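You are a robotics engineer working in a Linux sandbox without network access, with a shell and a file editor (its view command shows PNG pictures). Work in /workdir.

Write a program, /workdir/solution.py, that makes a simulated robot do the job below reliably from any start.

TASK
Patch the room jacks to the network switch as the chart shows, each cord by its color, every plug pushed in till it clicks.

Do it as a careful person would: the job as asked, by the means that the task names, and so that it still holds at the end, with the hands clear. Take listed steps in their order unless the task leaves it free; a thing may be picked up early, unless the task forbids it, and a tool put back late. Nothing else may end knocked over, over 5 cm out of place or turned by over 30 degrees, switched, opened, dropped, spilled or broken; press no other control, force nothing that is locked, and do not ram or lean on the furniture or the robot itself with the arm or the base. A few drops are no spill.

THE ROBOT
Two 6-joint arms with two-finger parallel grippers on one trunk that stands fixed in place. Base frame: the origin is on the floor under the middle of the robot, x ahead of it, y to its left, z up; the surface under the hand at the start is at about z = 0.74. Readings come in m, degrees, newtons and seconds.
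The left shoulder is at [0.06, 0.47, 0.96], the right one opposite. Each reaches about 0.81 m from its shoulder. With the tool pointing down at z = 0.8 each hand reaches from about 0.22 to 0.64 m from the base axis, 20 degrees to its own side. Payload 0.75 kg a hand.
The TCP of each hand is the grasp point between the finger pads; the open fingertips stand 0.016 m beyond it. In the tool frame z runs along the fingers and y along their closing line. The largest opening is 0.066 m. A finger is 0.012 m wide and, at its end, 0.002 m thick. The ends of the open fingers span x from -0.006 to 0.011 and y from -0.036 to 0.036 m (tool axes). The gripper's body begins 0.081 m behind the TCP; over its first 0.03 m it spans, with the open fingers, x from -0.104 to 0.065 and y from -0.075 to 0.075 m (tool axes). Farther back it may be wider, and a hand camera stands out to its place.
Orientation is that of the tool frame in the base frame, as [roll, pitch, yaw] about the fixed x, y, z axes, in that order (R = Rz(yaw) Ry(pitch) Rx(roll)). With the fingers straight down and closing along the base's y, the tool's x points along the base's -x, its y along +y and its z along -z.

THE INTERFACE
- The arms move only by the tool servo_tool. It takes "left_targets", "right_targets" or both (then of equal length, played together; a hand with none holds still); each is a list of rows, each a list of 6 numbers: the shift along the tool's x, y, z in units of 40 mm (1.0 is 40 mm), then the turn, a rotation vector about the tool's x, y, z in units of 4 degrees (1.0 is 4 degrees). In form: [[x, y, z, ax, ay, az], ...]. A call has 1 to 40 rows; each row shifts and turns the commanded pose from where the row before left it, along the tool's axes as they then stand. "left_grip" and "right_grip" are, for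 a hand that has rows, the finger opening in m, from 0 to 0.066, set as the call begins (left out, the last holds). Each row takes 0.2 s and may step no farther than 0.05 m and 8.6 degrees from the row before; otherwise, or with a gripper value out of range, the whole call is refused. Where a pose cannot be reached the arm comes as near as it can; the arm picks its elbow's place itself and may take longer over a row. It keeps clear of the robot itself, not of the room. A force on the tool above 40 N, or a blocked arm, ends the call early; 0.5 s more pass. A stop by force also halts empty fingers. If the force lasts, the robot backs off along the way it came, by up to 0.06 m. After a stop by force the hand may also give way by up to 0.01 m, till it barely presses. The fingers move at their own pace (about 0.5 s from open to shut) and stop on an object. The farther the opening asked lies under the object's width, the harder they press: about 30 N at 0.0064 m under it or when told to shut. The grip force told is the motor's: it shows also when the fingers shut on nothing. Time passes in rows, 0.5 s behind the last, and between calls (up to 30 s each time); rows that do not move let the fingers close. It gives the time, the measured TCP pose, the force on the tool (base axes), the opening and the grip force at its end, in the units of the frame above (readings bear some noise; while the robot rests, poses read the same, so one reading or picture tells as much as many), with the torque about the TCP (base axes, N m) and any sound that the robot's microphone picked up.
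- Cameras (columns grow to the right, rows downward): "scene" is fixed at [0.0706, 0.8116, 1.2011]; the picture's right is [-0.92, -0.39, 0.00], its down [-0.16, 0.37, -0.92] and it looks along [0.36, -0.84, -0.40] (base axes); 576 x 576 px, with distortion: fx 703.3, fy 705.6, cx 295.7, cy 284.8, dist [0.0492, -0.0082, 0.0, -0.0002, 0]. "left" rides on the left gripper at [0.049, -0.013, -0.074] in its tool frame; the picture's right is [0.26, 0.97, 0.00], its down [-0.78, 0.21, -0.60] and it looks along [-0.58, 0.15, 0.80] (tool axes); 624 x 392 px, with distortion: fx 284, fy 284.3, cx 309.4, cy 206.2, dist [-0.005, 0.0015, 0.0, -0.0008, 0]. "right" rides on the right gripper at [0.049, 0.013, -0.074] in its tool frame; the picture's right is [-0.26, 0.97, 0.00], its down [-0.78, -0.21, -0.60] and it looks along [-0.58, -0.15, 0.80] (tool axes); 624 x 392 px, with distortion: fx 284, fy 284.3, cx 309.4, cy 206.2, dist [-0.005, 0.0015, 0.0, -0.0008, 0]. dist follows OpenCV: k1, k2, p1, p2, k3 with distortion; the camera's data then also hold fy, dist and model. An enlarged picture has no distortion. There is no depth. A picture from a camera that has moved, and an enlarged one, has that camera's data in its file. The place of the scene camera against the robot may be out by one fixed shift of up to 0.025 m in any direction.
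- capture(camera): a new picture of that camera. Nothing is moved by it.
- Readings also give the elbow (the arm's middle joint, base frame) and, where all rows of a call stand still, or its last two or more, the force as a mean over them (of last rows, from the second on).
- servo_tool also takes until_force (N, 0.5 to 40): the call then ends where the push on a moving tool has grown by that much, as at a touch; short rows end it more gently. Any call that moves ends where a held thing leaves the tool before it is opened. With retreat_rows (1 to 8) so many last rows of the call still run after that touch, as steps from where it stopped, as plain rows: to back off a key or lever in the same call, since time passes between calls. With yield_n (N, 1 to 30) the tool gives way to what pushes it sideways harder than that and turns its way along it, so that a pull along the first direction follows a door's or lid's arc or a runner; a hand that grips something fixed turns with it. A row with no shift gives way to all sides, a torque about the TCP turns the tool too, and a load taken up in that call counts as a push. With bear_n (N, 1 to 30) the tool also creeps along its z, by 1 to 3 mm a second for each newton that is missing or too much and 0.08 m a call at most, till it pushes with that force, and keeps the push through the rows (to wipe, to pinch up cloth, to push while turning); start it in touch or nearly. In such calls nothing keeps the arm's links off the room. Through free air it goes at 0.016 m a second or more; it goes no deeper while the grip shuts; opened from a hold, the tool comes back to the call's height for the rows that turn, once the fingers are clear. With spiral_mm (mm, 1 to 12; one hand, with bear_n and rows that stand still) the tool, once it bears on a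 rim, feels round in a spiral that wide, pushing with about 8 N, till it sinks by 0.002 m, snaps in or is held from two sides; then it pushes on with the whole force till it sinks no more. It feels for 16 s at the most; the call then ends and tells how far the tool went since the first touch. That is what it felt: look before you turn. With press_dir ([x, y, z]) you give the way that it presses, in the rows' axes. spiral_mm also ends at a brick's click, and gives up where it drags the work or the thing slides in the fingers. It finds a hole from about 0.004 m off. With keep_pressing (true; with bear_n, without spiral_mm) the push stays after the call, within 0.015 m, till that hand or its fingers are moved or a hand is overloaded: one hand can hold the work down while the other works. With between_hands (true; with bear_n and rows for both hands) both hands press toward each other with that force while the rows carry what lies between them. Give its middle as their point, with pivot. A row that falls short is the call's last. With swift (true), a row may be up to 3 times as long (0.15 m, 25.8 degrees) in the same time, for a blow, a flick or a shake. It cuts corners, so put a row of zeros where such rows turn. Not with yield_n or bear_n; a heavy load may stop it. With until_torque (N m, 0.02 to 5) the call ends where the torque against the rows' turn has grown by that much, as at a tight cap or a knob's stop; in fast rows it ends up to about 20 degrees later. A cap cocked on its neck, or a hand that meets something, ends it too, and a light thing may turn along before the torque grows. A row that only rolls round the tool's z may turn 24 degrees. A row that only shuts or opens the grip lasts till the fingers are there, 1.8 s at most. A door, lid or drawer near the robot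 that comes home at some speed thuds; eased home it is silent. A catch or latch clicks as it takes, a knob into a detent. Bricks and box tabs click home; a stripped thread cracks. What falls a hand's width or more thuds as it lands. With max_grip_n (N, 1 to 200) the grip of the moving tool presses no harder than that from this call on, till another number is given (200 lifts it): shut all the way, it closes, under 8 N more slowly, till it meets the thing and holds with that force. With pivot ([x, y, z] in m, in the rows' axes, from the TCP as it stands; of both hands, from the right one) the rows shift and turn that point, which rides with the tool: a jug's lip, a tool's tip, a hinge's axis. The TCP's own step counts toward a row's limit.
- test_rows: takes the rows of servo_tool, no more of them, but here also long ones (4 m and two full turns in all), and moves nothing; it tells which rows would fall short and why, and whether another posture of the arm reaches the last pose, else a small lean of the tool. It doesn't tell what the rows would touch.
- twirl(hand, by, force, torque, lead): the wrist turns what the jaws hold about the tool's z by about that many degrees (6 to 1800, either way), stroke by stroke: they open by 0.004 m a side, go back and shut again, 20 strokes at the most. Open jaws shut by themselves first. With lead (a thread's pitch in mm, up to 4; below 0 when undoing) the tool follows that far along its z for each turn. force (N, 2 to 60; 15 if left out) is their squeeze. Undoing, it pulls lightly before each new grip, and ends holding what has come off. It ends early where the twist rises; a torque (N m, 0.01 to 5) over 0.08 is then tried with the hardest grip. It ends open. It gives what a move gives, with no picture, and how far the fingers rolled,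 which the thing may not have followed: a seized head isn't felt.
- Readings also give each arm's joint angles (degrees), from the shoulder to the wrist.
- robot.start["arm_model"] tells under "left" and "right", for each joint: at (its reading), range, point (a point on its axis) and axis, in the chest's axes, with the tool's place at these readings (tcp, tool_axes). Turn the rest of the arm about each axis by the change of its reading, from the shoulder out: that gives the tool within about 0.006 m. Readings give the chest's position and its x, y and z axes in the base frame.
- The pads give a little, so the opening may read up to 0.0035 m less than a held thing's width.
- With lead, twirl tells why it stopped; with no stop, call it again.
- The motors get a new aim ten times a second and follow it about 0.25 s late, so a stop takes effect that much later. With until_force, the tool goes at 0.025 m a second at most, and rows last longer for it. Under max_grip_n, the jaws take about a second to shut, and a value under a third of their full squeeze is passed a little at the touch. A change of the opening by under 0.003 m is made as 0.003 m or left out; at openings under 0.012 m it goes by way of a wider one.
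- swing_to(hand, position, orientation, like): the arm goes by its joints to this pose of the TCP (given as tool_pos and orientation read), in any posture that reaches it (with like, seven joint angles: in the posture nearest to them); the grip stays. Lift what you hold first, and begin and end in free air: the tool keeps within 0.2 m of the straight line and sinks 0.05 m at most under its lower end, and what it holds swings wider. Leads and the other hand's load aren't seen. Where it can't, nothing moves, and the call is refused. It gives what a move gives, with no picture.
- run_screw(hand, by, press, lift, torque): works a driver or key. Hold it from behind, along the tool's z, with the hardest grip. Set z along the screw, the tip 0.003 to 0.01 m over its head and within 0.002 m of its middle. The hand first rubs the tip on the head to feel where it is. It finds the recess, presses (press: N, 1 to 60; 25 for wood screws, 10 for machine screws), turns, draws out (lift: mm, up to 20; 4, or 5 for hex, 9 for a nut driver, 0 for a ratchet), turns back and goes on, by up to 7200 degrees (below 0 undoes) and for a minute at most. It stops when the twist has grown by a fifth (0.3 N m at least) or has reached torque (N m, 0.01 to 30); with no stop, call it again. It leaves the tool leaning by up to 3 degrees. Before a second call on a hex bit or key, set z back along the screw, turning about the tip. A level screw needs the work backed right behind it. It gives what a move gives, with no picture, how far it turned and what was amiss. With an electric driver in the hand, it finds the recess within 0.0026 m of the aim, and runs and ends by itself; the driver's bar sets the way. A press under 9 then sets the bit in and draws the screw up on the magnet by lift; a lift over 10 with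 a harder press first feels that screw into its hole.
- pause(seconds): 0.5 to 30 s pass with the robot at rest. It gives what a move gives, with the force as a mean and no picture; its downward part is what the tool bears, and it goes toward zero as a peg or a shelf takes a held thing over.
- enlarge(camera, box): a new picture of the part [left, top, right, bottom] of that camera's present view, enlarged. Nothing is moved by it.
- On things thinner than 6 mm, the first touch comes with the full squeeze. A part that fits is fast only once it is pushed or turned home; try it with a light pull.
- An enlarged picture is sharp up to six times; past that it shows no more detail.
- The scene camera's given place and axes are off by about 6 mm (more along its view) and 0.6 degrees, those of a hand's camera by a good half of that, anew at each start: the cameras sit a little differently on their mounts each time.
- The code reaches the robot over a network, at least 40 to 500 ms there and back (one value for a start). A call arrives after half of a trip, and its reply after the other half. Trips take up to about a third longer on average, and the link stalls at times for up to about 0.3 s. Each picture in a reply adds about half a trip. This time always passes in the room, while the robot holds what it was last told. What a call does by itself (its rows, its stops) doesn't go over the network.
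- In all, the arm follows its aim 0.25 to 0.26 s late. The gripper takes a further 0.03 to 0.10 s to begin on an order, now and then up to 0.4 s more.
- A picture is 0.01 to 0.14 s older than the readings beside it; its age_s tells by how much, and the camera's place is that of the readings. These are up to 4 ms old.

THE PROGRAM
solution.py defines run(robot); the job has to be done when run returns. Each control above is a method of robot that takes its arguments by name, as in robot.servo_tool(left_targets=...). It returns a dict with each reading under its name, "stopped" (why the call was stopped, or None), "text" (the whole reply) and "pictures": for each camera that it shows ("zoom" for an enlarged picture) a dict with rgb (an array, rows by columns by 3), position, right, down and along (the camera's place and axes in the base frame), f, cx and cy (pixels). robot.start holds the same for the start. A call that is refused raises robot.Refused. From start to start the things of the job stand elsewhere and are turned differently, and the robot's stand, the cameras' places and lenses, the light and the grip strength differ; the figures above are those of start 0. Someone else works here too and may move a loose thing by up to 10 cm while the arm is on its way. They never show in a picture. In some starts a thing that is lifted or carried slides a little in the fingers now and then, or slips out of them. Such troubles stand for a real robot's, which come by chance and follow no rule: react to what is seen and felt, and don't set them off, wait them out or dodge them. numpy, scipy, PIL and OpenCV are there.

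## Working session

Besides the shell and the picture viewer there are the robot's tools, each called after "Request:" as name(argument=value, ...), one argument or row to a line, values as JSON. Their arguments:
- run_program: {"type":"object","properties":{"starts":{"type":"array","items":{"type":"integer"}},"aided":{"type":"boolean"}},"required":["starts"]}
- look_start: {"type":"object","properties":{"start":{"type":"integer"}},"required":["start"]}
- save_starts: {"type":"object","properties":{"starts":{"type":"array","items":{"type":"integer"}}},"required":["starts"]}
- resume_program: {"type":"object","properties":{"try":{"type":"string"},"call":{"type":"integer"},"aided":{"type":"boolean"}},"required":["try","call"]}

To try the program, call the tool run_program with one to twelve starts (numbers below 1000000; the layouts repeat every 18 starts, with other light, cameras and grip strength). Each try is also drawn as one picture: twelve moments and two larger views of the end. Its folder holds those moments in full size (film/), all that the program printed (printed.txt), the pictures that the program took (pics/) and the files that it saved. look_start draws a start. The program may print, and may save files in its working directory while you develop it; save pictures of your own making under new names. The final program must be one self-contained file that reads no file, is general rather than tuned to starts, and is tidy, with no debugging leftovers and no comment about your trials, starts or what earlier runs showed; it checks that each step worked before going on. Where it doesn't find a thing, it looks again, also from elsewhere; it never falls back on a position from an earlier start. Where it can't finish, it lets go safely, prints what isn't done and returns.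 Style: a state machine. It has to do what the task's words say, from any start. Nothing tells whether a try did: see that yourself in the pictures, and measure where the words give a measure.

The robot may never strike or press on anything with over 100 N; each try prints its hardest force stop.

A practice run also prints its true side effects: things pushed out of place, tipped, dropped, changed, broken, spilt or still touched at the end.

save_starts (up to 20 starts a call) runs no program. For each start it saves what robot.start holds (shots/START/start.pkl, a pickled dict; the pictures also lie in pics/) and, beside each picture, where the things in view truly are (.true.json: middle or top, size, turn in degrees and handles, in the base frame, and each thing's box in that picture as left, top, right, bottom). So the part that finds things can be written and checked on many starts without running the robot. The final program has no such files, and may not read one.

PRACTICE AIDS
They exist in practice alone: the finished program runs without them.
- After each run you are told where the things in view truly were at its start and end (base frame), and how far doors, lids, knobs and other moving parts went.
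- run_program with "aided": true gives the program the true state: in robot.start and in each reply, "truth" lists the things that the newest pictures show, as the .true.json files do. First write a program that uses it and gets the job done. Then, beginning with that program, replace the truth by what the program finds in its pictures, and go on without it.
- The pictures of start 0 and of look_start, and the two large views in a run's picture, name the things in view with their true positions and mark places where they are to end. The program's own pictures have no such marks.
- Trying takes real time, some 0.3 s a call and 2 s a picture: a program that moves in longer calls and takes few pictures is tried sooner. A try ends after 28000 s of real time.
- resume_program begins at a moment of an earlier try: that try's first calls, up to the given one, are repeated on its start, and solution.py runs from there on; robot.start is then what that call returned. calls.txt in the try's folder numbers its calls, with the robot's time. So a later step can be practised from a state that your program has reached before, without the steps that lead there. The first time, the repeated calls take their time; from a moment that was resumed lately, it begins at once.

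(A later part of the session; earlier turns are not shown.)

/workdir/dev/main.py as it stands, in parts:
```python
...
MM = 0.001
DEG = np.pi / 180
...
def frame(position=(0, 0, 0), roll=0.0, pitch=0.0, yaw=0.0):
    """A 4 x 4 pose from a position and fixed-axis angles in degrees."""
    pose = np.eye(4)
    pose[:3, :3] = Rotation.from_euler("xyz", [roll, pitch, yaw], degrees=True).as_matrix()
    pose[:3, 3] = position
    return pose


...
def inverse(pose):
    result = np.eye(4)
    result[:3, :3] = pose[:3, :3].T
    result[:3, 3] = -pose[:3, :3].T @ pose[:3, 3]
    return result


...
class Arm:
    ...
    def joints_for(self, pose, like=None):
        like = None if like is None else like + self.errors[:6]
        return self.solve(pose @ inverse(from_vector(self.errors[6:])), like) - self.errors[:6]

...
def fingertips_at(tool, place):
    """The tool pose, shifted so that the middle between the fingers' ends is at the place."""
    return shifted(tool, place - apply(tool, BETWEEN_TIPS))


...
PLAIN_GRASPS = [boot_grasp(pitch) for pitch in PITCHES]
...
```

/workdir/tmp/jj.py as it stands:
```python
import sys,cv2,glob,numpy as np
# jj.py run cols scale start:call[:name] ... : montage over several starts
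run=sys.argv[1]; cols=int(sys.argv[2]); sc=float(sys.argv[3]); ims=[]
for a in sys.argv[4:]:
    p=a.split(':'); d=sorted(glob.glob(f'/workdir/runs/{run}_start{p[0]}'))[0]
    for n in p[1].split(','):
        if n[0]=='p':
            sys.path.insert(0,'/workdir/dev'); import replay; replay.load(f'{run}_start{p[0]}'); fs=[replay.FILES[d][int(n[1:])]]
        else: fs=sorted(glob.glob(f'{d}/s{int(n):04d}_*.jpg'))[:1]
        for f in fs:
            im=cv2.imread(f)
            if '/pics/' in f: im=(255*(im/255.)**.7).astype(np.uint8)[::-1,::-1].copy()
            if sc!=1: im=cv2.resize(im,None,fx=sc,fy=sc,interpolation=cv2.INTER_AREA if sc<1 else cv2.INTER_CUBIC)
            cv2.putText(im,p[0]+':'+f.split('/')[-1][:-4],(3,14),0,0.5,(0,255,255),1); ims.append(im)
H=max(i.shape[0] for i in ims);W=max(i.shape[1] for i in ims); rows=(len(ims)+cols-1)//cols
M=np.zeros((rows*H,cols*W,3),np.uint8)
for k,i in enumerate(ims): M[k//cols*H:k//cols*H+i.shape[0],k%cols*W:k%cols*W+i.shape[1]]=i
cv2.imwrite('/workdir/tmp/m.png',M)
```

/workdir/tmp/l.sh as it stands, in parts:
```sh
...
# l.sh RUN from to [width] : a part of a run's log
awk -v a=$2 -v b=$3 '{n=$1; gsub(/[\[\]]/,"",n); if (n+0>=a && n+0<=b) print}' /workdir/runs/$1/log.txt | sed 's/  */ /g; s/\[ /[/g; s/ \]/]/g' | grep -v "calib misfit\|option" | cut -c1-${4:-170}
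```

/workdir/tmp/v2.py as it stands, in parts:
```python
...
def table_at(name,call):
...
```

```bash
cd /workdir; grep -h " seated " runs/035_start59/log.txt | sed 's/  */ /g' | cut -c1-100; echo; for s in 63 65 68 71 72 75 76; do grep -h " seated " runs/035_start$s/log.txt | sed 's/\[ /[/; s/  */ /g' | awk '$(NF-1)>0.55 && $NF>0.6 {printf "%s%s:%s ", $1,$3,$5}'; echo; done | cut -c1-700;  python3 tmp/jj.py 035 3 0.8 66:96,98,546,677,912 59:1208
```

```text
[1208] seated 1 red [ 1.5 0.2 -0. 0.2 -0.5 1.7] 0.95 0.73
[1208] seated 3 green [ 1.1 0.1 0. -0.2 -0.2 1.7] 0.89 1.0
[1208] seated 5 yellow [-1.6 -0.7 0. 0. 0.8 -0.1] 0.5 1.0
[1208] seated 0 blue [0. 0. 0. 0. 0. 0.] 0.0 0.0
[1210] seated 8 red [ 1.3 0.4 0. -0.2 0.8 -1.7] 0.84 1.0
[1210] seated 7 green [ 1.8 -0.9 0. 0. -0. -2. ] 0.29 1.0
[1210] seated 6 blue [ 2.1 0.7 0. 0.6 -1.3 0.3] 0.46 1.0
[1210] seated 10 yellow [ 1.6 -0.2 0. 0. 1.4 0.9] 0.81 1.0
[1212] seated 1 red [ 2.6 0.3 0. 0.5 -1.6 1. ] 0.83 1.0
[1212] seated 3 green [ 1.1 0.1 0. -0.1 -0.5 1.6] 0.89 1.0
[1212] seated 5 yellow [ 1.3 -0.9 -0. -0.4 0.9 -2.1] 0.57 1.0
[1212] seated 0 blue [ 2.4 0.1 0. 0.2 -0.7 0.5] 0.75 0.0
[1214] seated 8 red [ 1.2 0.1 -0. 0.5 1.3 -1.3] 0.73 1.0
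[1214] seated 7 green [ 1.3 0.2 0. 0.2 0.7 -0.7] 0.77 1.0
[1214] seated 6 blue [ 1.4 0.4 0.1 0.4 -2. -1.9] 0.77 1.0
[1214] seated 10 yellow [ 1.6 -0.1 0. 0.1 2.2 1.5] 0.86 1.0
[1216] seated 1 red [ 1.4 0.2 0. 0.6 -1. 1.2] 1.0 1.0
[1216] seated 3 green [ 1.1 0.1 0. 0. -0.2 1.7] 0.89 1.0
[1216] seated 5 yellow [ 0.6 -0.9 0. 0.3 -1.1 -1.4] 0.59 1.0
[1216] seated 0 blue [ 2.4 0.1 0. -0. -0.3 0.4] 0.45 0.0
[1219] seated 1 red [ 1.6 -0.1 0. 1.1 -2.5 1.5] 0.89 1.0
[1219] seated 3 green [ 1.6 -0. 0. 0.1 -1.9 2.2] 0.84 1.0
[1219] seated 5 yellow [ 1.4 -0.8 0. -0.4 1.3 -1.8] 0.48 1.0
[1219] seated 0 blue [ 1.7 0.1 0. 0.8 -2.6 0.3] 0.85 1.0

[532]5:[1.8 [534]6:[1.6 [534]10:[1.2 [538]7:[0.8 [538]6:[1.5 [538]10:[1.5 [542]10:[0.7 [545]1:[0.7 [545]3:[0.9 [545]0:[1.7 [545]5:[1.7 [547]6:[1.8 [547]10:[1.2 [549]8:[1.7 [549]7:[1.4 [549]6:[2. [549]10:[1.3 
[448]3:[1.2 [448]1:[0.9 [448]5:[0.4 [448]0:[1.8 [450]8:[1.4 [450]10:[1.6 [450]6:[1.4 [452]8:[1.4 [452]10:[1.5 [452]6:[1.7 [454]8:[1.4 [454]10:[1.6 [454]6:[1.5 [457]10:[1.5 [457]6:[1.1 [459]10:[1. [459]6:[1.8 [461]10:[1.1 [461]6:[1.5 
[575]1:[1.7 [575]3:[0.7 [575]5:[1.5 [575]0:[1.8 [577]8:[1.5 [577]7:[2. [577]6:[2.3 [577]10:[0.8 
[653]1:[1. [653]3:[1.1 [653]0:[2.8 [653]5:[1.6 [655]8:[1.3 [655]6:[1.4 [655]10:[0.8 [657]8:[1.2 [657]6:[1.9 [657]10:[0.7 [659]8:[1.1 [659]6:[1.6 
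[503]6:[1.7 [503]10:[1.8 [507]6:[2. [507]10:[1.9 [509]5:[1.3 [511]10:[0.9 [514]3:[1.8 [514]1:[1.9 [514]5:[1.3 [514]0:[0.5 [516]6:[2.2 [518]7:[1.1 [518]8:[0.9 [518]6:[1.1 [518]10:[2.2 
[664]1:[0.5 [664]3:[1.1 [664]5:[1.4 [664]0:[2. [666]8:[3.2 [666]7:[1.2 [666]10:[1.3 [666]6:[1.8 
[567]3:[2. [567]5:[1.2 [569]7:[1.9 [569]8:[1.6 [569]6:[1. [569]10:[2.1 [571]3:[1.5 [571]5:[1.2 [573]3:[1.5 [573]5:[1.1 [576]3:[1.4 [576]1:[1.4 [576]0:[0.7 [576]5:[0.8 
```

View /workdir/tmp/m.png

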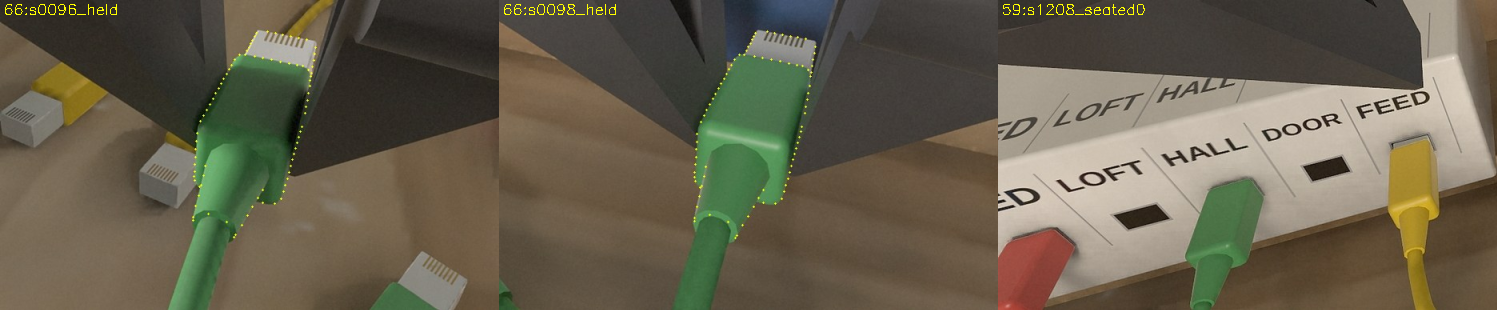

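```bash
cd /workdir; grep -n "LEAST_CONTACT_CONTRAST =" src/*.py; cat runs/035_start*/log.txt | grep " held \[" | awk '{s=$(NF-1); c=$NF; if (c=="None") n++; else if (c<0.03) a++; else if (c<0.06) b++; else if (c<0.1) d++; else e++; if (s<0.7) l++} END {print "none",n,"<.03",a,"<.06",b,"<.1",d,"more",e,"lowshare",l}'; cat runs/035_start*/log.txt | grep " held \[" | awk '$NF=="None" || $NF<0.07' | sed 's/  */ /g' | cut -c1-90
cat > tmp/w2.py <<'EOF'
import sys; sys.path.insert(0,'/workdir/tmp')
from v2 import *
t,n=table_at('035_start66',55)
NH=fingertips_at(frame(pitch=-90),(3.5*MM,0,0))
L,R=t.arms
for x,y,yaw,rise in [(.3,0,-90,35),(.3,.15,-90,35),(.4,.15,-90,35),(.35,0,-60,35),(.35,0,-120,35),(.35,0,-90,25),(.35,0,-90,50),(.35,-.12,-90,35),(.35,.12,-60,35),(.35,.12,-120,35)]:
    plug=frame((x,y,.88),0,-rise,yaw)
    print(x,y,yaw,rise,'A',(L.joints_for(plug@inverse(PLAIN_GRASPS[1].held))/DEG).round(),'N',(R.joints_for(plug@NH)/DEG).round())
EOF
python3 tmp/w2.py
```

```text
src/20_view.py:365:LEAST_CONTACT_CONTRAST = 0.008
none 2 <.03 3 <.06  <.1 20 more 259 lowshare 14
[302] held [-5.7 -0.3 1.3 -2.7 18.5 -3.5] 0.8 None
[321] held [ 5. 1.5 -1.9 0.2 -0.3 1.5] 0.39 0.0016171482630806086
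[161] held [ 3.8 -0.4 -5.7 -3.7 14.4 -0.2] 0.39 0.026068142758600796
[505] held [ 4.6 0.6 -1.1 -0.2 -9.2 1.4] 0.5 0.003757179651551798
[139] held [ 0.6 0.1 0.2 -0.5 -0.2 -0.5] 0.6 0.06815649517937303
[558] held [ 0.5 0.2 -5.5 -2.5 16.5 0.6] 0.45 None
0.3 0 -90 35 A [ -49.   24.  116. -111.   35.  134.] N [ 51.  21. 115.  92.  33.  56.]
0.3 0.15 -90 35 A [ -28.   12.  137. -101.   49.  144.] N [62. 40. 80. 65. 27. 94.]
0.4 0.15 -90 35 A [-20.  23. 117. -88.  53. 132.] N [ 52.  51.  58.  53.  39. 104.]
0.35 0 -60 35 A [ -57.   23.  118. -178.   19.  175.] N [40. 38. 83. 60. 67. 66.]
0.35 0 -120 35 A [-38.  41.  82. -72.  67. 116.] N [ 58.  21. 115. 169.  12.   5.]
0.35 0 -90 25 A [-46.  26. 103. -78.  32. 103.] N [ 43.  28. 110. 103.  45.  43.]
0.35 0 -90 50 A [ -42.   34.  111. -122.   53.  148.] N [ 49.  25.  97.  44.  37. 103.]
0.35 -0.12 -90 35 A [-54.  41.  82. -90.  30. 105.] N [ 31.  16. 124.  83.  47.  50.]
0.35 0.12 -60 35 A [ -43.   12.  138. -156.   31.  164.] N [49. 57. 48. 55. 69. 87.]
0.35 0.12 -120 35 A [-25.  32. 101. -68.  72. 129.] N [  65.   36.   87.  -58.    8. -124.]
```

```bash
cd /workdir && wc -l src/* && cat src/10_geometry.py src/30_arm.py
```

```text
   162 src/10_geometry.py
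   799 src/20_view.py
   270 src/30_arm.py
   507 src/40_plan.py
   607 src/50_job.py
  2345 total
import copy
import itertools
from collections import namedtuple

import cv2
import numpy as np
from scipy.ndimage import gaussian_filter1d
from scipy.spatial.transform import Rotation

MM = 0.001
DEG = np.pi / 180
TABLE_Z = 0.74
COLOURS = ("blue", "red", "green", "yellow")

# Panel frame: origin on the front faces, midway along the row of jacks; x into the jacks, z up.
ROOM_JACKS = 175 * MM - 30 * MM * np.arange(6)
SWITCH_JACKS = -55 * MM - 30 * MM * np.arange(5)
JACK_Y = np.concatenate([ROOM_JACKS, SWITCH_JACKS])
JACK_HALF = np.array([6.5, 4.53]) * MM
JACK_Z = TABLE_Z + 50 * MM
ALL_JACKS = range(len(JACK_Y))
BOX_BOTTOM, BOX_TOP, BOX_DEPTH, BOX_MARGIN = -30.3 * MM, 39.5 * MM, 75 * MM, 23 * MM
PLATE = np.array([[-10 * MM, -210 * MM, TABLE_Z - JACK_Z], [85 * MM, 210 * MM, BOX_BOTTOM]])
SEATED_DEPTH = 11.8 * MM
TABLE_DEPTH = 0.25

# Plug frame: origin where the nose meets the boot; x toward the tip, z toward the contacts.
NOSE = np.array([[0, -6.02, -4.23], [13.17, 6.02, 4.23]]) * MM
BOOT = np.array([[-23.8, -7.0, -6.38], [0, 7.0, 6.38]]) * MM
CONE = np.array([[-36.4, -4.2, -4.2], [-23.8, 4.2, 4.2]]) * MM
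CONE_RADII, CORD_RADIUS = np.array([2.87, 4.76]) * MM, 2.3 * MM
NOSE_ROUNDING, BOOT_ROUNDING = 0.54 * MM, 1.96 * MM
CONTACT_X, CONTACT_Y = np.array([8.92, 12.76]) * MM, np.linspace(-3.54, 3.54, 8) * MM

PLUG_BODY = np.array([[CONE[0, 0], *BOOT[0, 1:]], [NOSE[1, 0], *BOOT[1, 1:]]])
LYING_Z = TABLE_Z + BOOT[1, 2]
CORD_LENGTH = 0.48

# A finger in tool axes, y counted outward from its pad.
TIP_FRONT = np.array([0, -0.1, 16]) * MM
TIP_BACK = np.array([9.6, -0.1, 16]) * MM
BETWEEN_TIPS = (TIP_FRONT + TIP_BACK) / 2 * [1, 0, 1]
FINGER_RIDGE = np.array([-16, 4.4, -30]) * MM
FINGER_ROOT = np.array([-20, 6, -48]) * MM
FINGER_PARTS = (
    np.array([[0, -0.1, 16], [9.8, -0.1, 16], [10.2, 2.5, 16], [0, 2.5, 16], [-16, 4.4, -30],
              [20, 5.4, -30], [21, 24, -28], [-16, 24, -28]]) * MM,
    np.array([[-16, 4.4, -30], [20, 5.4, -30], [21, 33, -24], [-16, 33, -24], [-20, 6, -62],
              [20, 8.4, -62], [20, 52, -62], [-20, 52, -62], [20, 46, -34], [-20, 46, -34]]) * MM,
)


# ---------------------------------------------------------------- frames

def frame(position=(0, 0, 0), roll=0.0, pitch=0.0, yaw=0.0):
    """A 4 x 4 pose from a position and fixed-axis angles in degrees."""
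    pose = np.eye(4)
    pose[:3, :3] = Rotation.from_euler("xyz", [roll, pitch, yaw], degrees=True).as_matrix()
    pose[:3, 3] = position
    return pose


def from_vector(vector):
    pose = np.eye(4)
    pose[:3, :3] = Rotation.from_rotvec(vector[3:]).as_matrix()
    pose[:3, 3] = vector[:3]
    return pose


def to_vector(pose):
    return np.concatenate([pose[:3, 3], Rotation.from_matrix(pose[:3, :3]).as_rotvec()])


def inverse(pose):
    result = np.eye(4)
    result[:3, :3] = pose[:3, :3].T
    result[:3, 3] = -pose[:3, :3].T @ pose[:3, 3]
    return result


def apply(pose, points):
    return np.asarray(points) @ pose[:3, :3].T + pose[:3, 3]


def shifted(pose, shift):
    result = pose.copy()
    result[:3, 3] += shift
    return result


def unit(vectors):
    return vectors / (np.linalg.norm(vectors, axis=-1, keepdims=True) + 1e-12)


def heading(pose):
    return np.arctan2(pose[1, 0], pose[0, 0]) / DEG


def roll_of(pose):
    return np.arctan2(pose[2, 1], pose[2, 2]) / DEG


def pitch_of(pose):
    return -np.arcsin(np.clip(pose[2, 0], -1, 1)) / DEG


def wrap(degrees):
    return (degrees + 180) % 360 - 180


def ramp(values, low, high):
    return np.clip((values - low) / (high - low), 0, 1)


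def grid(*axes):
    return np.stack(np.meshgrid(*axes, indexing="ij"), -1).reshape(-1, len(axes))


def corners(box):
    return grid(*np.asarray(box).T)


def slopes(function, place):
    """The function's derivatives by each coordinate of the place, one a row."""
    here = function(place)
    return np.array([(function(place + 1e-5 * axis) - here) / 1e-5 for axis in np.eye(len(place))])


def spread(shift_mm, turn_degrees):
    """Standard deviations of a pose: three shifts, then three turns."""
    return np.concatenate([np.ones(3) * shift_mm * MM, np.ones(3) * turn_degrees * DEG])


def behind_box(eye, points, box):
    """Which points the box hides from the eye."""
    sight = points - eye + 1e-12
    near, far = (box[0] - eye) / sight, (box[1] - eye) / sight
    enter, leave = np.minimum(near, far).max(-1), np.maximum(near, far).min(-1)
    return (enter < leave) & (enter < 0.997) & (leave > 0)


def distance_to_box(points, box):
    """Each point's distance from the box; below 0 inside of it."""
    beyond = abs(points - box.mean(0)) - (box[1] - box[0]) / 2
    return np.linalg.norm(np.maximum(beyond, 0), axis=-1) + np.minimum(beyond.max(-1), 0)


def distance(first, second):
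    return np.linalg.norm(first[:3, 3] - second[:3, 3])


def camera_pose(picture):
    u, _, v = np.linalg.svd(np.column_stack([picture["right"], picture["down"], picture["along"]]))
    pose = np.eye(4)
    pose[:3, :3], pose[:3, 3] = u @ v, picture["position"]
    return pose


def finger_points(points, side, opening):
    return (points + [0, opening / 2, 0]) * [1, side, 1]




# ---------------------------------------------------------------- arms

UPPER_ARM, FOREARM, HAND = np.array([0.0596, 0, 0.3]), 0.3, 0.2
JOINT_LOW = np.array([-172, -100, 16, -140, 10, -170]) * DEG
JOINT_HIGH = np.array([172, 68.5, 172, 140, 122, 170]) * DEG
JOINT_STIFFNESS = np.array([155, 220, 400, 52, 120, 30])
# The arm's weight is shared by elbow, wrist and TCP. Sag and loaded play are per metre of its lever.
WEIGHT_SHARES = np.array([0.157, 0.572, 0.271])
JOINT_SAG = np.array([0, 3.11, 1.59, 6.95, 3.58, 0]) * DEG
JOINT_PLAY = np.array([0.147, 0.429, 0.514, 0.08, 0.172, 0.085]) * DEG
LOADED_PLAY = np.array([0, 1.593, -0.545, 0, 0, 0]) * DEG
LEAST_JOINT_STEP = 0.025 * DEG
FINGERS_DOWN = np.diag([-1.0, 1.0, -1.0, 1.0])
WIDE_OPEN = 66 * MM


class Setback(Exception):
    """A step didn't work out."""


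class Snag(Setback):
    """The hand, or what it holds, is caught on something."""


def leaning(position, yaw=0.0, pitch=0.0):
    """A tool pose with the fingers down, leaning by the pitch toward the heading given as yaw."""
    return frame(position, 0, -pitch, yaw) @ FINGERS_DOWN


def facing(tool):
    """The heading of a tool pose, as leaning takes it."""
    return np.arctan2(-tool[0, 1], tool[1, 1]) / DEG


def turn_y(angle):
    return np.array([[np.cos(angle), 0, np.sin(angle)], [0, 1, 0], [-np.sin(angle), 0, np.cos(angle)]])


def turn_z(angle):
    return np.array([[np.cos(angle), -np.sin(angle), 0], [np.sin(angle), np.cos(angle), 0], [0, 0, 1]])


def joint_margin(joints):
    return np.minimum(joints - JOINT_LOW, JOINT_HIGH - joints).min() / DEG


class Arm:
    """An arm with its hand camera. Poses are true ones: its readings, less their known errors."""

    def __init__(self, robot, name):
        self.robot, self.name, self.side = robot, name, 1 if name == "left" else -1
        start = robot.start
        self.shoulder = np.add(start["chest position"], start["arm_model"][name]["point"][1]).round(2)
        self.errors, self.clicked = np.zeros(12), False
        self.read(start)
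        self.command = self.joints + self.slack(self.joints)[0]
        picture = start["pictures"][name]
        self.mount = inverse(self.forward(self.joints)) @ camera_pose(picture)
        self.cast = View(picture, self.mount, self.opening).finger_cast()
        self.mount = inverse(fit_fingers([self.view_of(picture)])[0]) @ self.mount
        self.lens = self.view_of(picture)

    def read(self, reply):
        angles = np.delete(reply[self.name + "_joint angles"], 2) * DEG * [-self.side, 1, 1, -self.side, 1, -self.side]
        self.joints = self.solve(frame(reply[self.name + "_tool_pos"], *reply[self.name + "_orientation"]), angles)
        self.opening = reply[self.name + "_grip_width"]
        self.force = np.array(reply.get(self.name + "_mean force", reply[self.name + "_contact_force"]))  #D
        self.listen(reply)

    def listen(self, reply):
        heard = [line for line in reply["text"].splitlines() if line.startswith("heard")]
        self.clicked |= any("snap" in line or "click" in line for line in heard)
        return reply

    # ---- kinematics

    def forward(self, joints):
        base = turn_z(joints[0])
        forearm = base @ turn_y(joints[1] + joints[2])
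        pose = np.eye(4)
        pose[:3, :3] = forearm @ turn_z(joints[3]) @ turn_y(joints[4]) @ turn_z(joints[5])
        pose[:3, 3] = self.shoulder + base @ turn_y(joints[1]) @ UPPER_ARM + FOREARM * forearm[:, 2] + HAND * pose[:3, 2]
        return pose

    def wrist(self, pose):
        return pose[:3, 3] - HAND * pose[:3, 2] - self.shoulder

    def solve(self, pose, like=None):
        """The joint angles of a pose as it is read, with the wrist bent down or nearest to the given angles."""
        wrist = self.wrist(pose)
        upper, crank = np.linalg.norm(UPPER_ARM), np.arctan2(UPPER_ARM[0], UPPER_ARM[2])
        bend = np.arccos(np.clip((wrist @ wrist - upper ** 2 - FOREARM ** 2) / (2 * upper * FOREARM), -1, 1))
        waist = np.arctan2(wrist[1], wrist[0])
        lift = np.arctan2(np.hypot(*wrist[:2]), wrist[2]) - np.arctan2(FOREARM * np.sin(bend), upper + FOREARM * np.cos(bend))
        hand = (turn_z(waist) @ turn_y(lift + bend)).T @ pose[:3, :3]
        joints = np.array([waist, lift - crank, bend + crank, np.arctan2(hand[1, 2], hand[0, 2]),
                           np.arccos(np.clip(hand[2, 2], -1, 1)), np.arctan2(hand[2, 1], -hand[2, 0])])
        if like is None:
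            return joints
        flipped = joints * [1, 1, 1, 1, -1, 1] + [0, 0, 0, np.pi, 0, np.pi]
        return like + min((wrap((each - like) / DEG) * DEG for each in (joints, flipped)), key=np.linalg.norm)

    def pose_at(self, joints, errors):
        return self.forward(joints + errors[:6]) @ from_vector(errors[6:])

    def joints_for(self, pose, like=None):
        like = None if like is None else like + self.errors[:6]
        return self.solve(pose @ inverse(from_vector(self.errors[6:])), like) - self.errors[:6]

    @property
    def pose(self):
        return self.pose_at(self.joints, self.errors)

    def margin(self, poses):
        """How far, in degrees, the joints stay within their ranges at all of the poses."""
        return joint_margin(np.array([self.joints_for(pose) for pose in poses]))

    def slack(self, joints):
        """How far each joint hangs behind its command by weight, and how far friction lets it trail besides."""
        def height(angles):
            pose = self.forward(angles)
            return WEIGHT_SHARES @ [(turn_y(angles[1]) @ UPPER_ARM)[2], self.wrist(pose)[2], pose[2, 3]]

        levers = slopes(height, joints)
        return JOINT_SAG * levers, JOINT_PLAY + LOADED_PLAY * abs(levers)

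    def track(self, start, goals, step):
        """Joint angles that take the TCP along straight lines through the goals, the wrist turning evenly."""
        track = [start]
        for goal in goals:
            start, end = track[-1], self.joints_for(goal, track[-1])
            if abs(end - start).max() > 25 * DEG:
                end = self.joints_for(goal)
            origin = self.pose_at(start, self.errors)[:3, 3]
            count = int(np.ceil(max(np.linalg.norm(goal[:3, 3] - origin) / step, abs(end - start).max() / DEG / 7, 1)))
            for share in np.arange(1, count + 1) / count:
                between = start + share * (end - start)
                pose = self.pose_at(between, self.errors)
                pose[:3, 3] = origin + share * (goal[:3, 3] - origin)
                track.append(self.joints_for(pose, between))
        return np.array(track)

    # ---- moving

    def play(self, commands, grip=None):
        """Sends the arm through these commands (joint angles), a row each. Tells whether all of them ran."""
        poses = [self.forward(joints) for joints in [self.command, *commands]]
        rows = []
        for before, after in zip(poses, poses[1:]):
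            change = to_vector(inverse(before) @ after)
            count = int(max(1, np.ceil(np.linalg.norm(change[:3]) / 0.048), np.ceil(np.linalg.norm(change[3:]) / DEG / 8.4)))
            between = [before @ from_vector(change * k / count) for k in range(count + 1)]
            rows += [(to_vector(inverse(a) @ b) / spread(40, 4)).round(6).tolist() for a, b in zip(between, between[1:])]
        options = {} if grip is None else {self.name + "_grip": float(grip)}
        for first in range(0, len(rows), 40):
            reply = self.robot.servo_tool(**{self.name + "_targets": rows[first:first + 40]}, **options)
            self.read(reply)
            if reply["stopped"] or "out of reach" in reply["text"]:
                self.command = self.joints + (0 if reply["stopped"] else self.slack(self.joints)[0])
                return False
        self.command = self.solve(poses[-1], self.joints)
        return True

    def travel(self, *goals, step=30 * MM, free=True, grip=None):
        """Moves along straight lines through the goals, each joint led by its sag and its play.
        At the end the play is taken out of the command again, so that the arm doesn't creep on."""
        origin, reached, way, commands = self.pose, self.joints, np.zeros(6), []
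        for joints in self.track(self.joints, goals, step)[1:]:
            moving = abs(joints - reached) > LEAST_JOINT_STEP
            new_way = np.where(moving, np.sign(joints - reached), way)
            sag, play = self.slack(joints)
            if step <= 10 * MM and (new_way != way).any():
                commands.append(reached + sag + 0.85 * new_way * play)
            way, reached = new_way, np.where(moving, joints, reached)
            commands.append(np.minimum(reached + sag + way * play, JOINT_HIGH + 1.4 * DEG))
        if not self.play(commands + commands[-1:] * 2 + [reached + sag], grip):
            raise Snag(f"the {self.name} arm's move was cut short")
        note("   travel", self.name, "miss", ((self.pose - goals[-1])[:3, 3] / MM).round(1), "lag", ((self.joints - reached) / DEG).round(2), self.force.round())  #D
        if free:
            # After a short move the model knows the arm's place about as well as a reading does.
            doubt = distance(origin, goals[-1]) / (60 * MM) + distance(self.pose, goals[-1]) / (4 * MM)
            self.joints = reached + min(1.0, 0.2 + doubt) * (self.joints - reached)
            self.command = self.joints + sag

    def press(self, goals, forces):
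        """Pushes at each goal in turn with its force (base axes). The joints are unequally soft, so each is led
        by its own share of the load: a command that only lay deeper would also push sideways."""
        joints, commands = self.joints, []
        for goal, force in zip(goals, forces):
            before, joints = joints, self.joints_for(goal, joints)
            ahead = self.joints_for(shifted(goal, MM * unit(force)), joints) - before
            sag, play = self.slack(joints)
            load = slopes(lambda angles: self.forward(angles)[:3, 3] @ force, joints)
            commands.append(joints + sag + np.clip(ahead / LEAST_JOINT_STEP, -1, 1) * play + load / JOINT_STIFFNESS)
        return self.play(commands + commands[-1:] * 3)

    def relax(self):
        return self.play([self.joints + self.slack(self.joints)[0]] * 3)

    def grip(self, opening):
        self.play([self.command] * 4, opening)

    # ---- looking

    def view_of(self, picture):
        return View(picture, self.mount, self.opening, self.cast)

    def look(self):
        return self.view_of(self.listen(self.robot.capture(camera=self.name))["pictures"][self.name])

    def look_closely(self, points):
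        """An enlarged view of the points (tool frame)."""
        view = self.lens
        pixels = view.project(points)
        low, high = np.maximum(pixels.min(0), 0), np.minimum(pixels.max(0), view.size)
        size = view.size * np.clip(((high - low) / view.size).max(), 1 / 6, 1)
        corner = np.clip((low + high - size) / 2, 0, view.size - size)
        box = [int(round(value)) for value in (*corner, *(corner + size))]
        return self.view_of(self.listen(self.robot.enlarge(camera=self.name, box=box))["pictures"]["zoom"])


class Calibration:
    """Learns the panel's place and each arm's reading errors from what the hand cameras see."""

    ARM_SPREAD = np.concatenate([np.full(6, 2 * DEG), spread(4, 1.5)])

    def __init__(self, arms, panel):
        self.arms = arms
        self.state = np.concatenate([panel[:2, 3], [heading(panel) * DEG], np.zeros(24)])
        self.covariance = np.diag(np.concatenate([[0.1, 0.1, 10 * DEG], self.ARM_SPREAD, self.ARM_SPREAD]) ** 2)
        self.last_joints = {arm: arm.joints for arm in arms}

    @staticmethod
    def panel_in(state):
        return frame((state[0], state[1], JACK_Z), yaw=state[2] / DEG)

    @property
    def panel(self):
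        return self.panel_in(self.state)

    def learn_panel(self, arm, seen, middle, deviations):
        """Takes in the panel's pose in the tool frame, as it was seen around the middle (panel frame)."""
        self.learn(arm, lambda tool, panel: to_vector(inverse(panel @ frame(middle)) @ tool @ seen @ frame(middle)), deviations)

    def learn_height(self, arm, seen):
        """Takes in the pose, in the tool frame, of a plug that lies on the table."""
        self.learn(arm, lambda tool, _: apply(tool @ seen, BOOT.mean(0))[2:] - LYING_Z, np.array([3 * MM]))

    def learn(self, arm, misfit_of, deviations):
        first = 3 + 12 * self.arms.index(arm)
        own = slice(first, first + 12)

        def misfit(state):
            return misfit_of(arm.pose_at(arm.joints, state[own]), self.panel_in(state))

        note("   calib misfit", arm.name, (misfit(self.state) / spread(1, 1)[:len(deviations)]).round(1))  #D
        moved = min(1.0, np.linalg.norm(arm.joints - self.last_joints[arm]) / (30 * DEG))
        self.last_joints[arm] = arm.joints
        self.covariance[own, own] += moved * np.diag((0.07 * self.ARM_SPREAD) ** 2)
        state = self.state
        for _ in range(2):
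            jacobian = slopes(misfit, state).T
            doubt = jacobian @ self.covariance @ jacobian.T + np.diag(deviations ** 2)
            gain = self.covariance @ jacobian.T @ np.linalg.inv(doubt)
            state = self.state - gain @ (misfit(state) + jacobian @ (self.state - state))
        self.state, self.covariance = state, self.covariance - gain @ jacobian @ self.covariance
        for index, each in enumerate(self.arms):
            each.errors = state[3 + 12 * index:15 + 12 * index]
```

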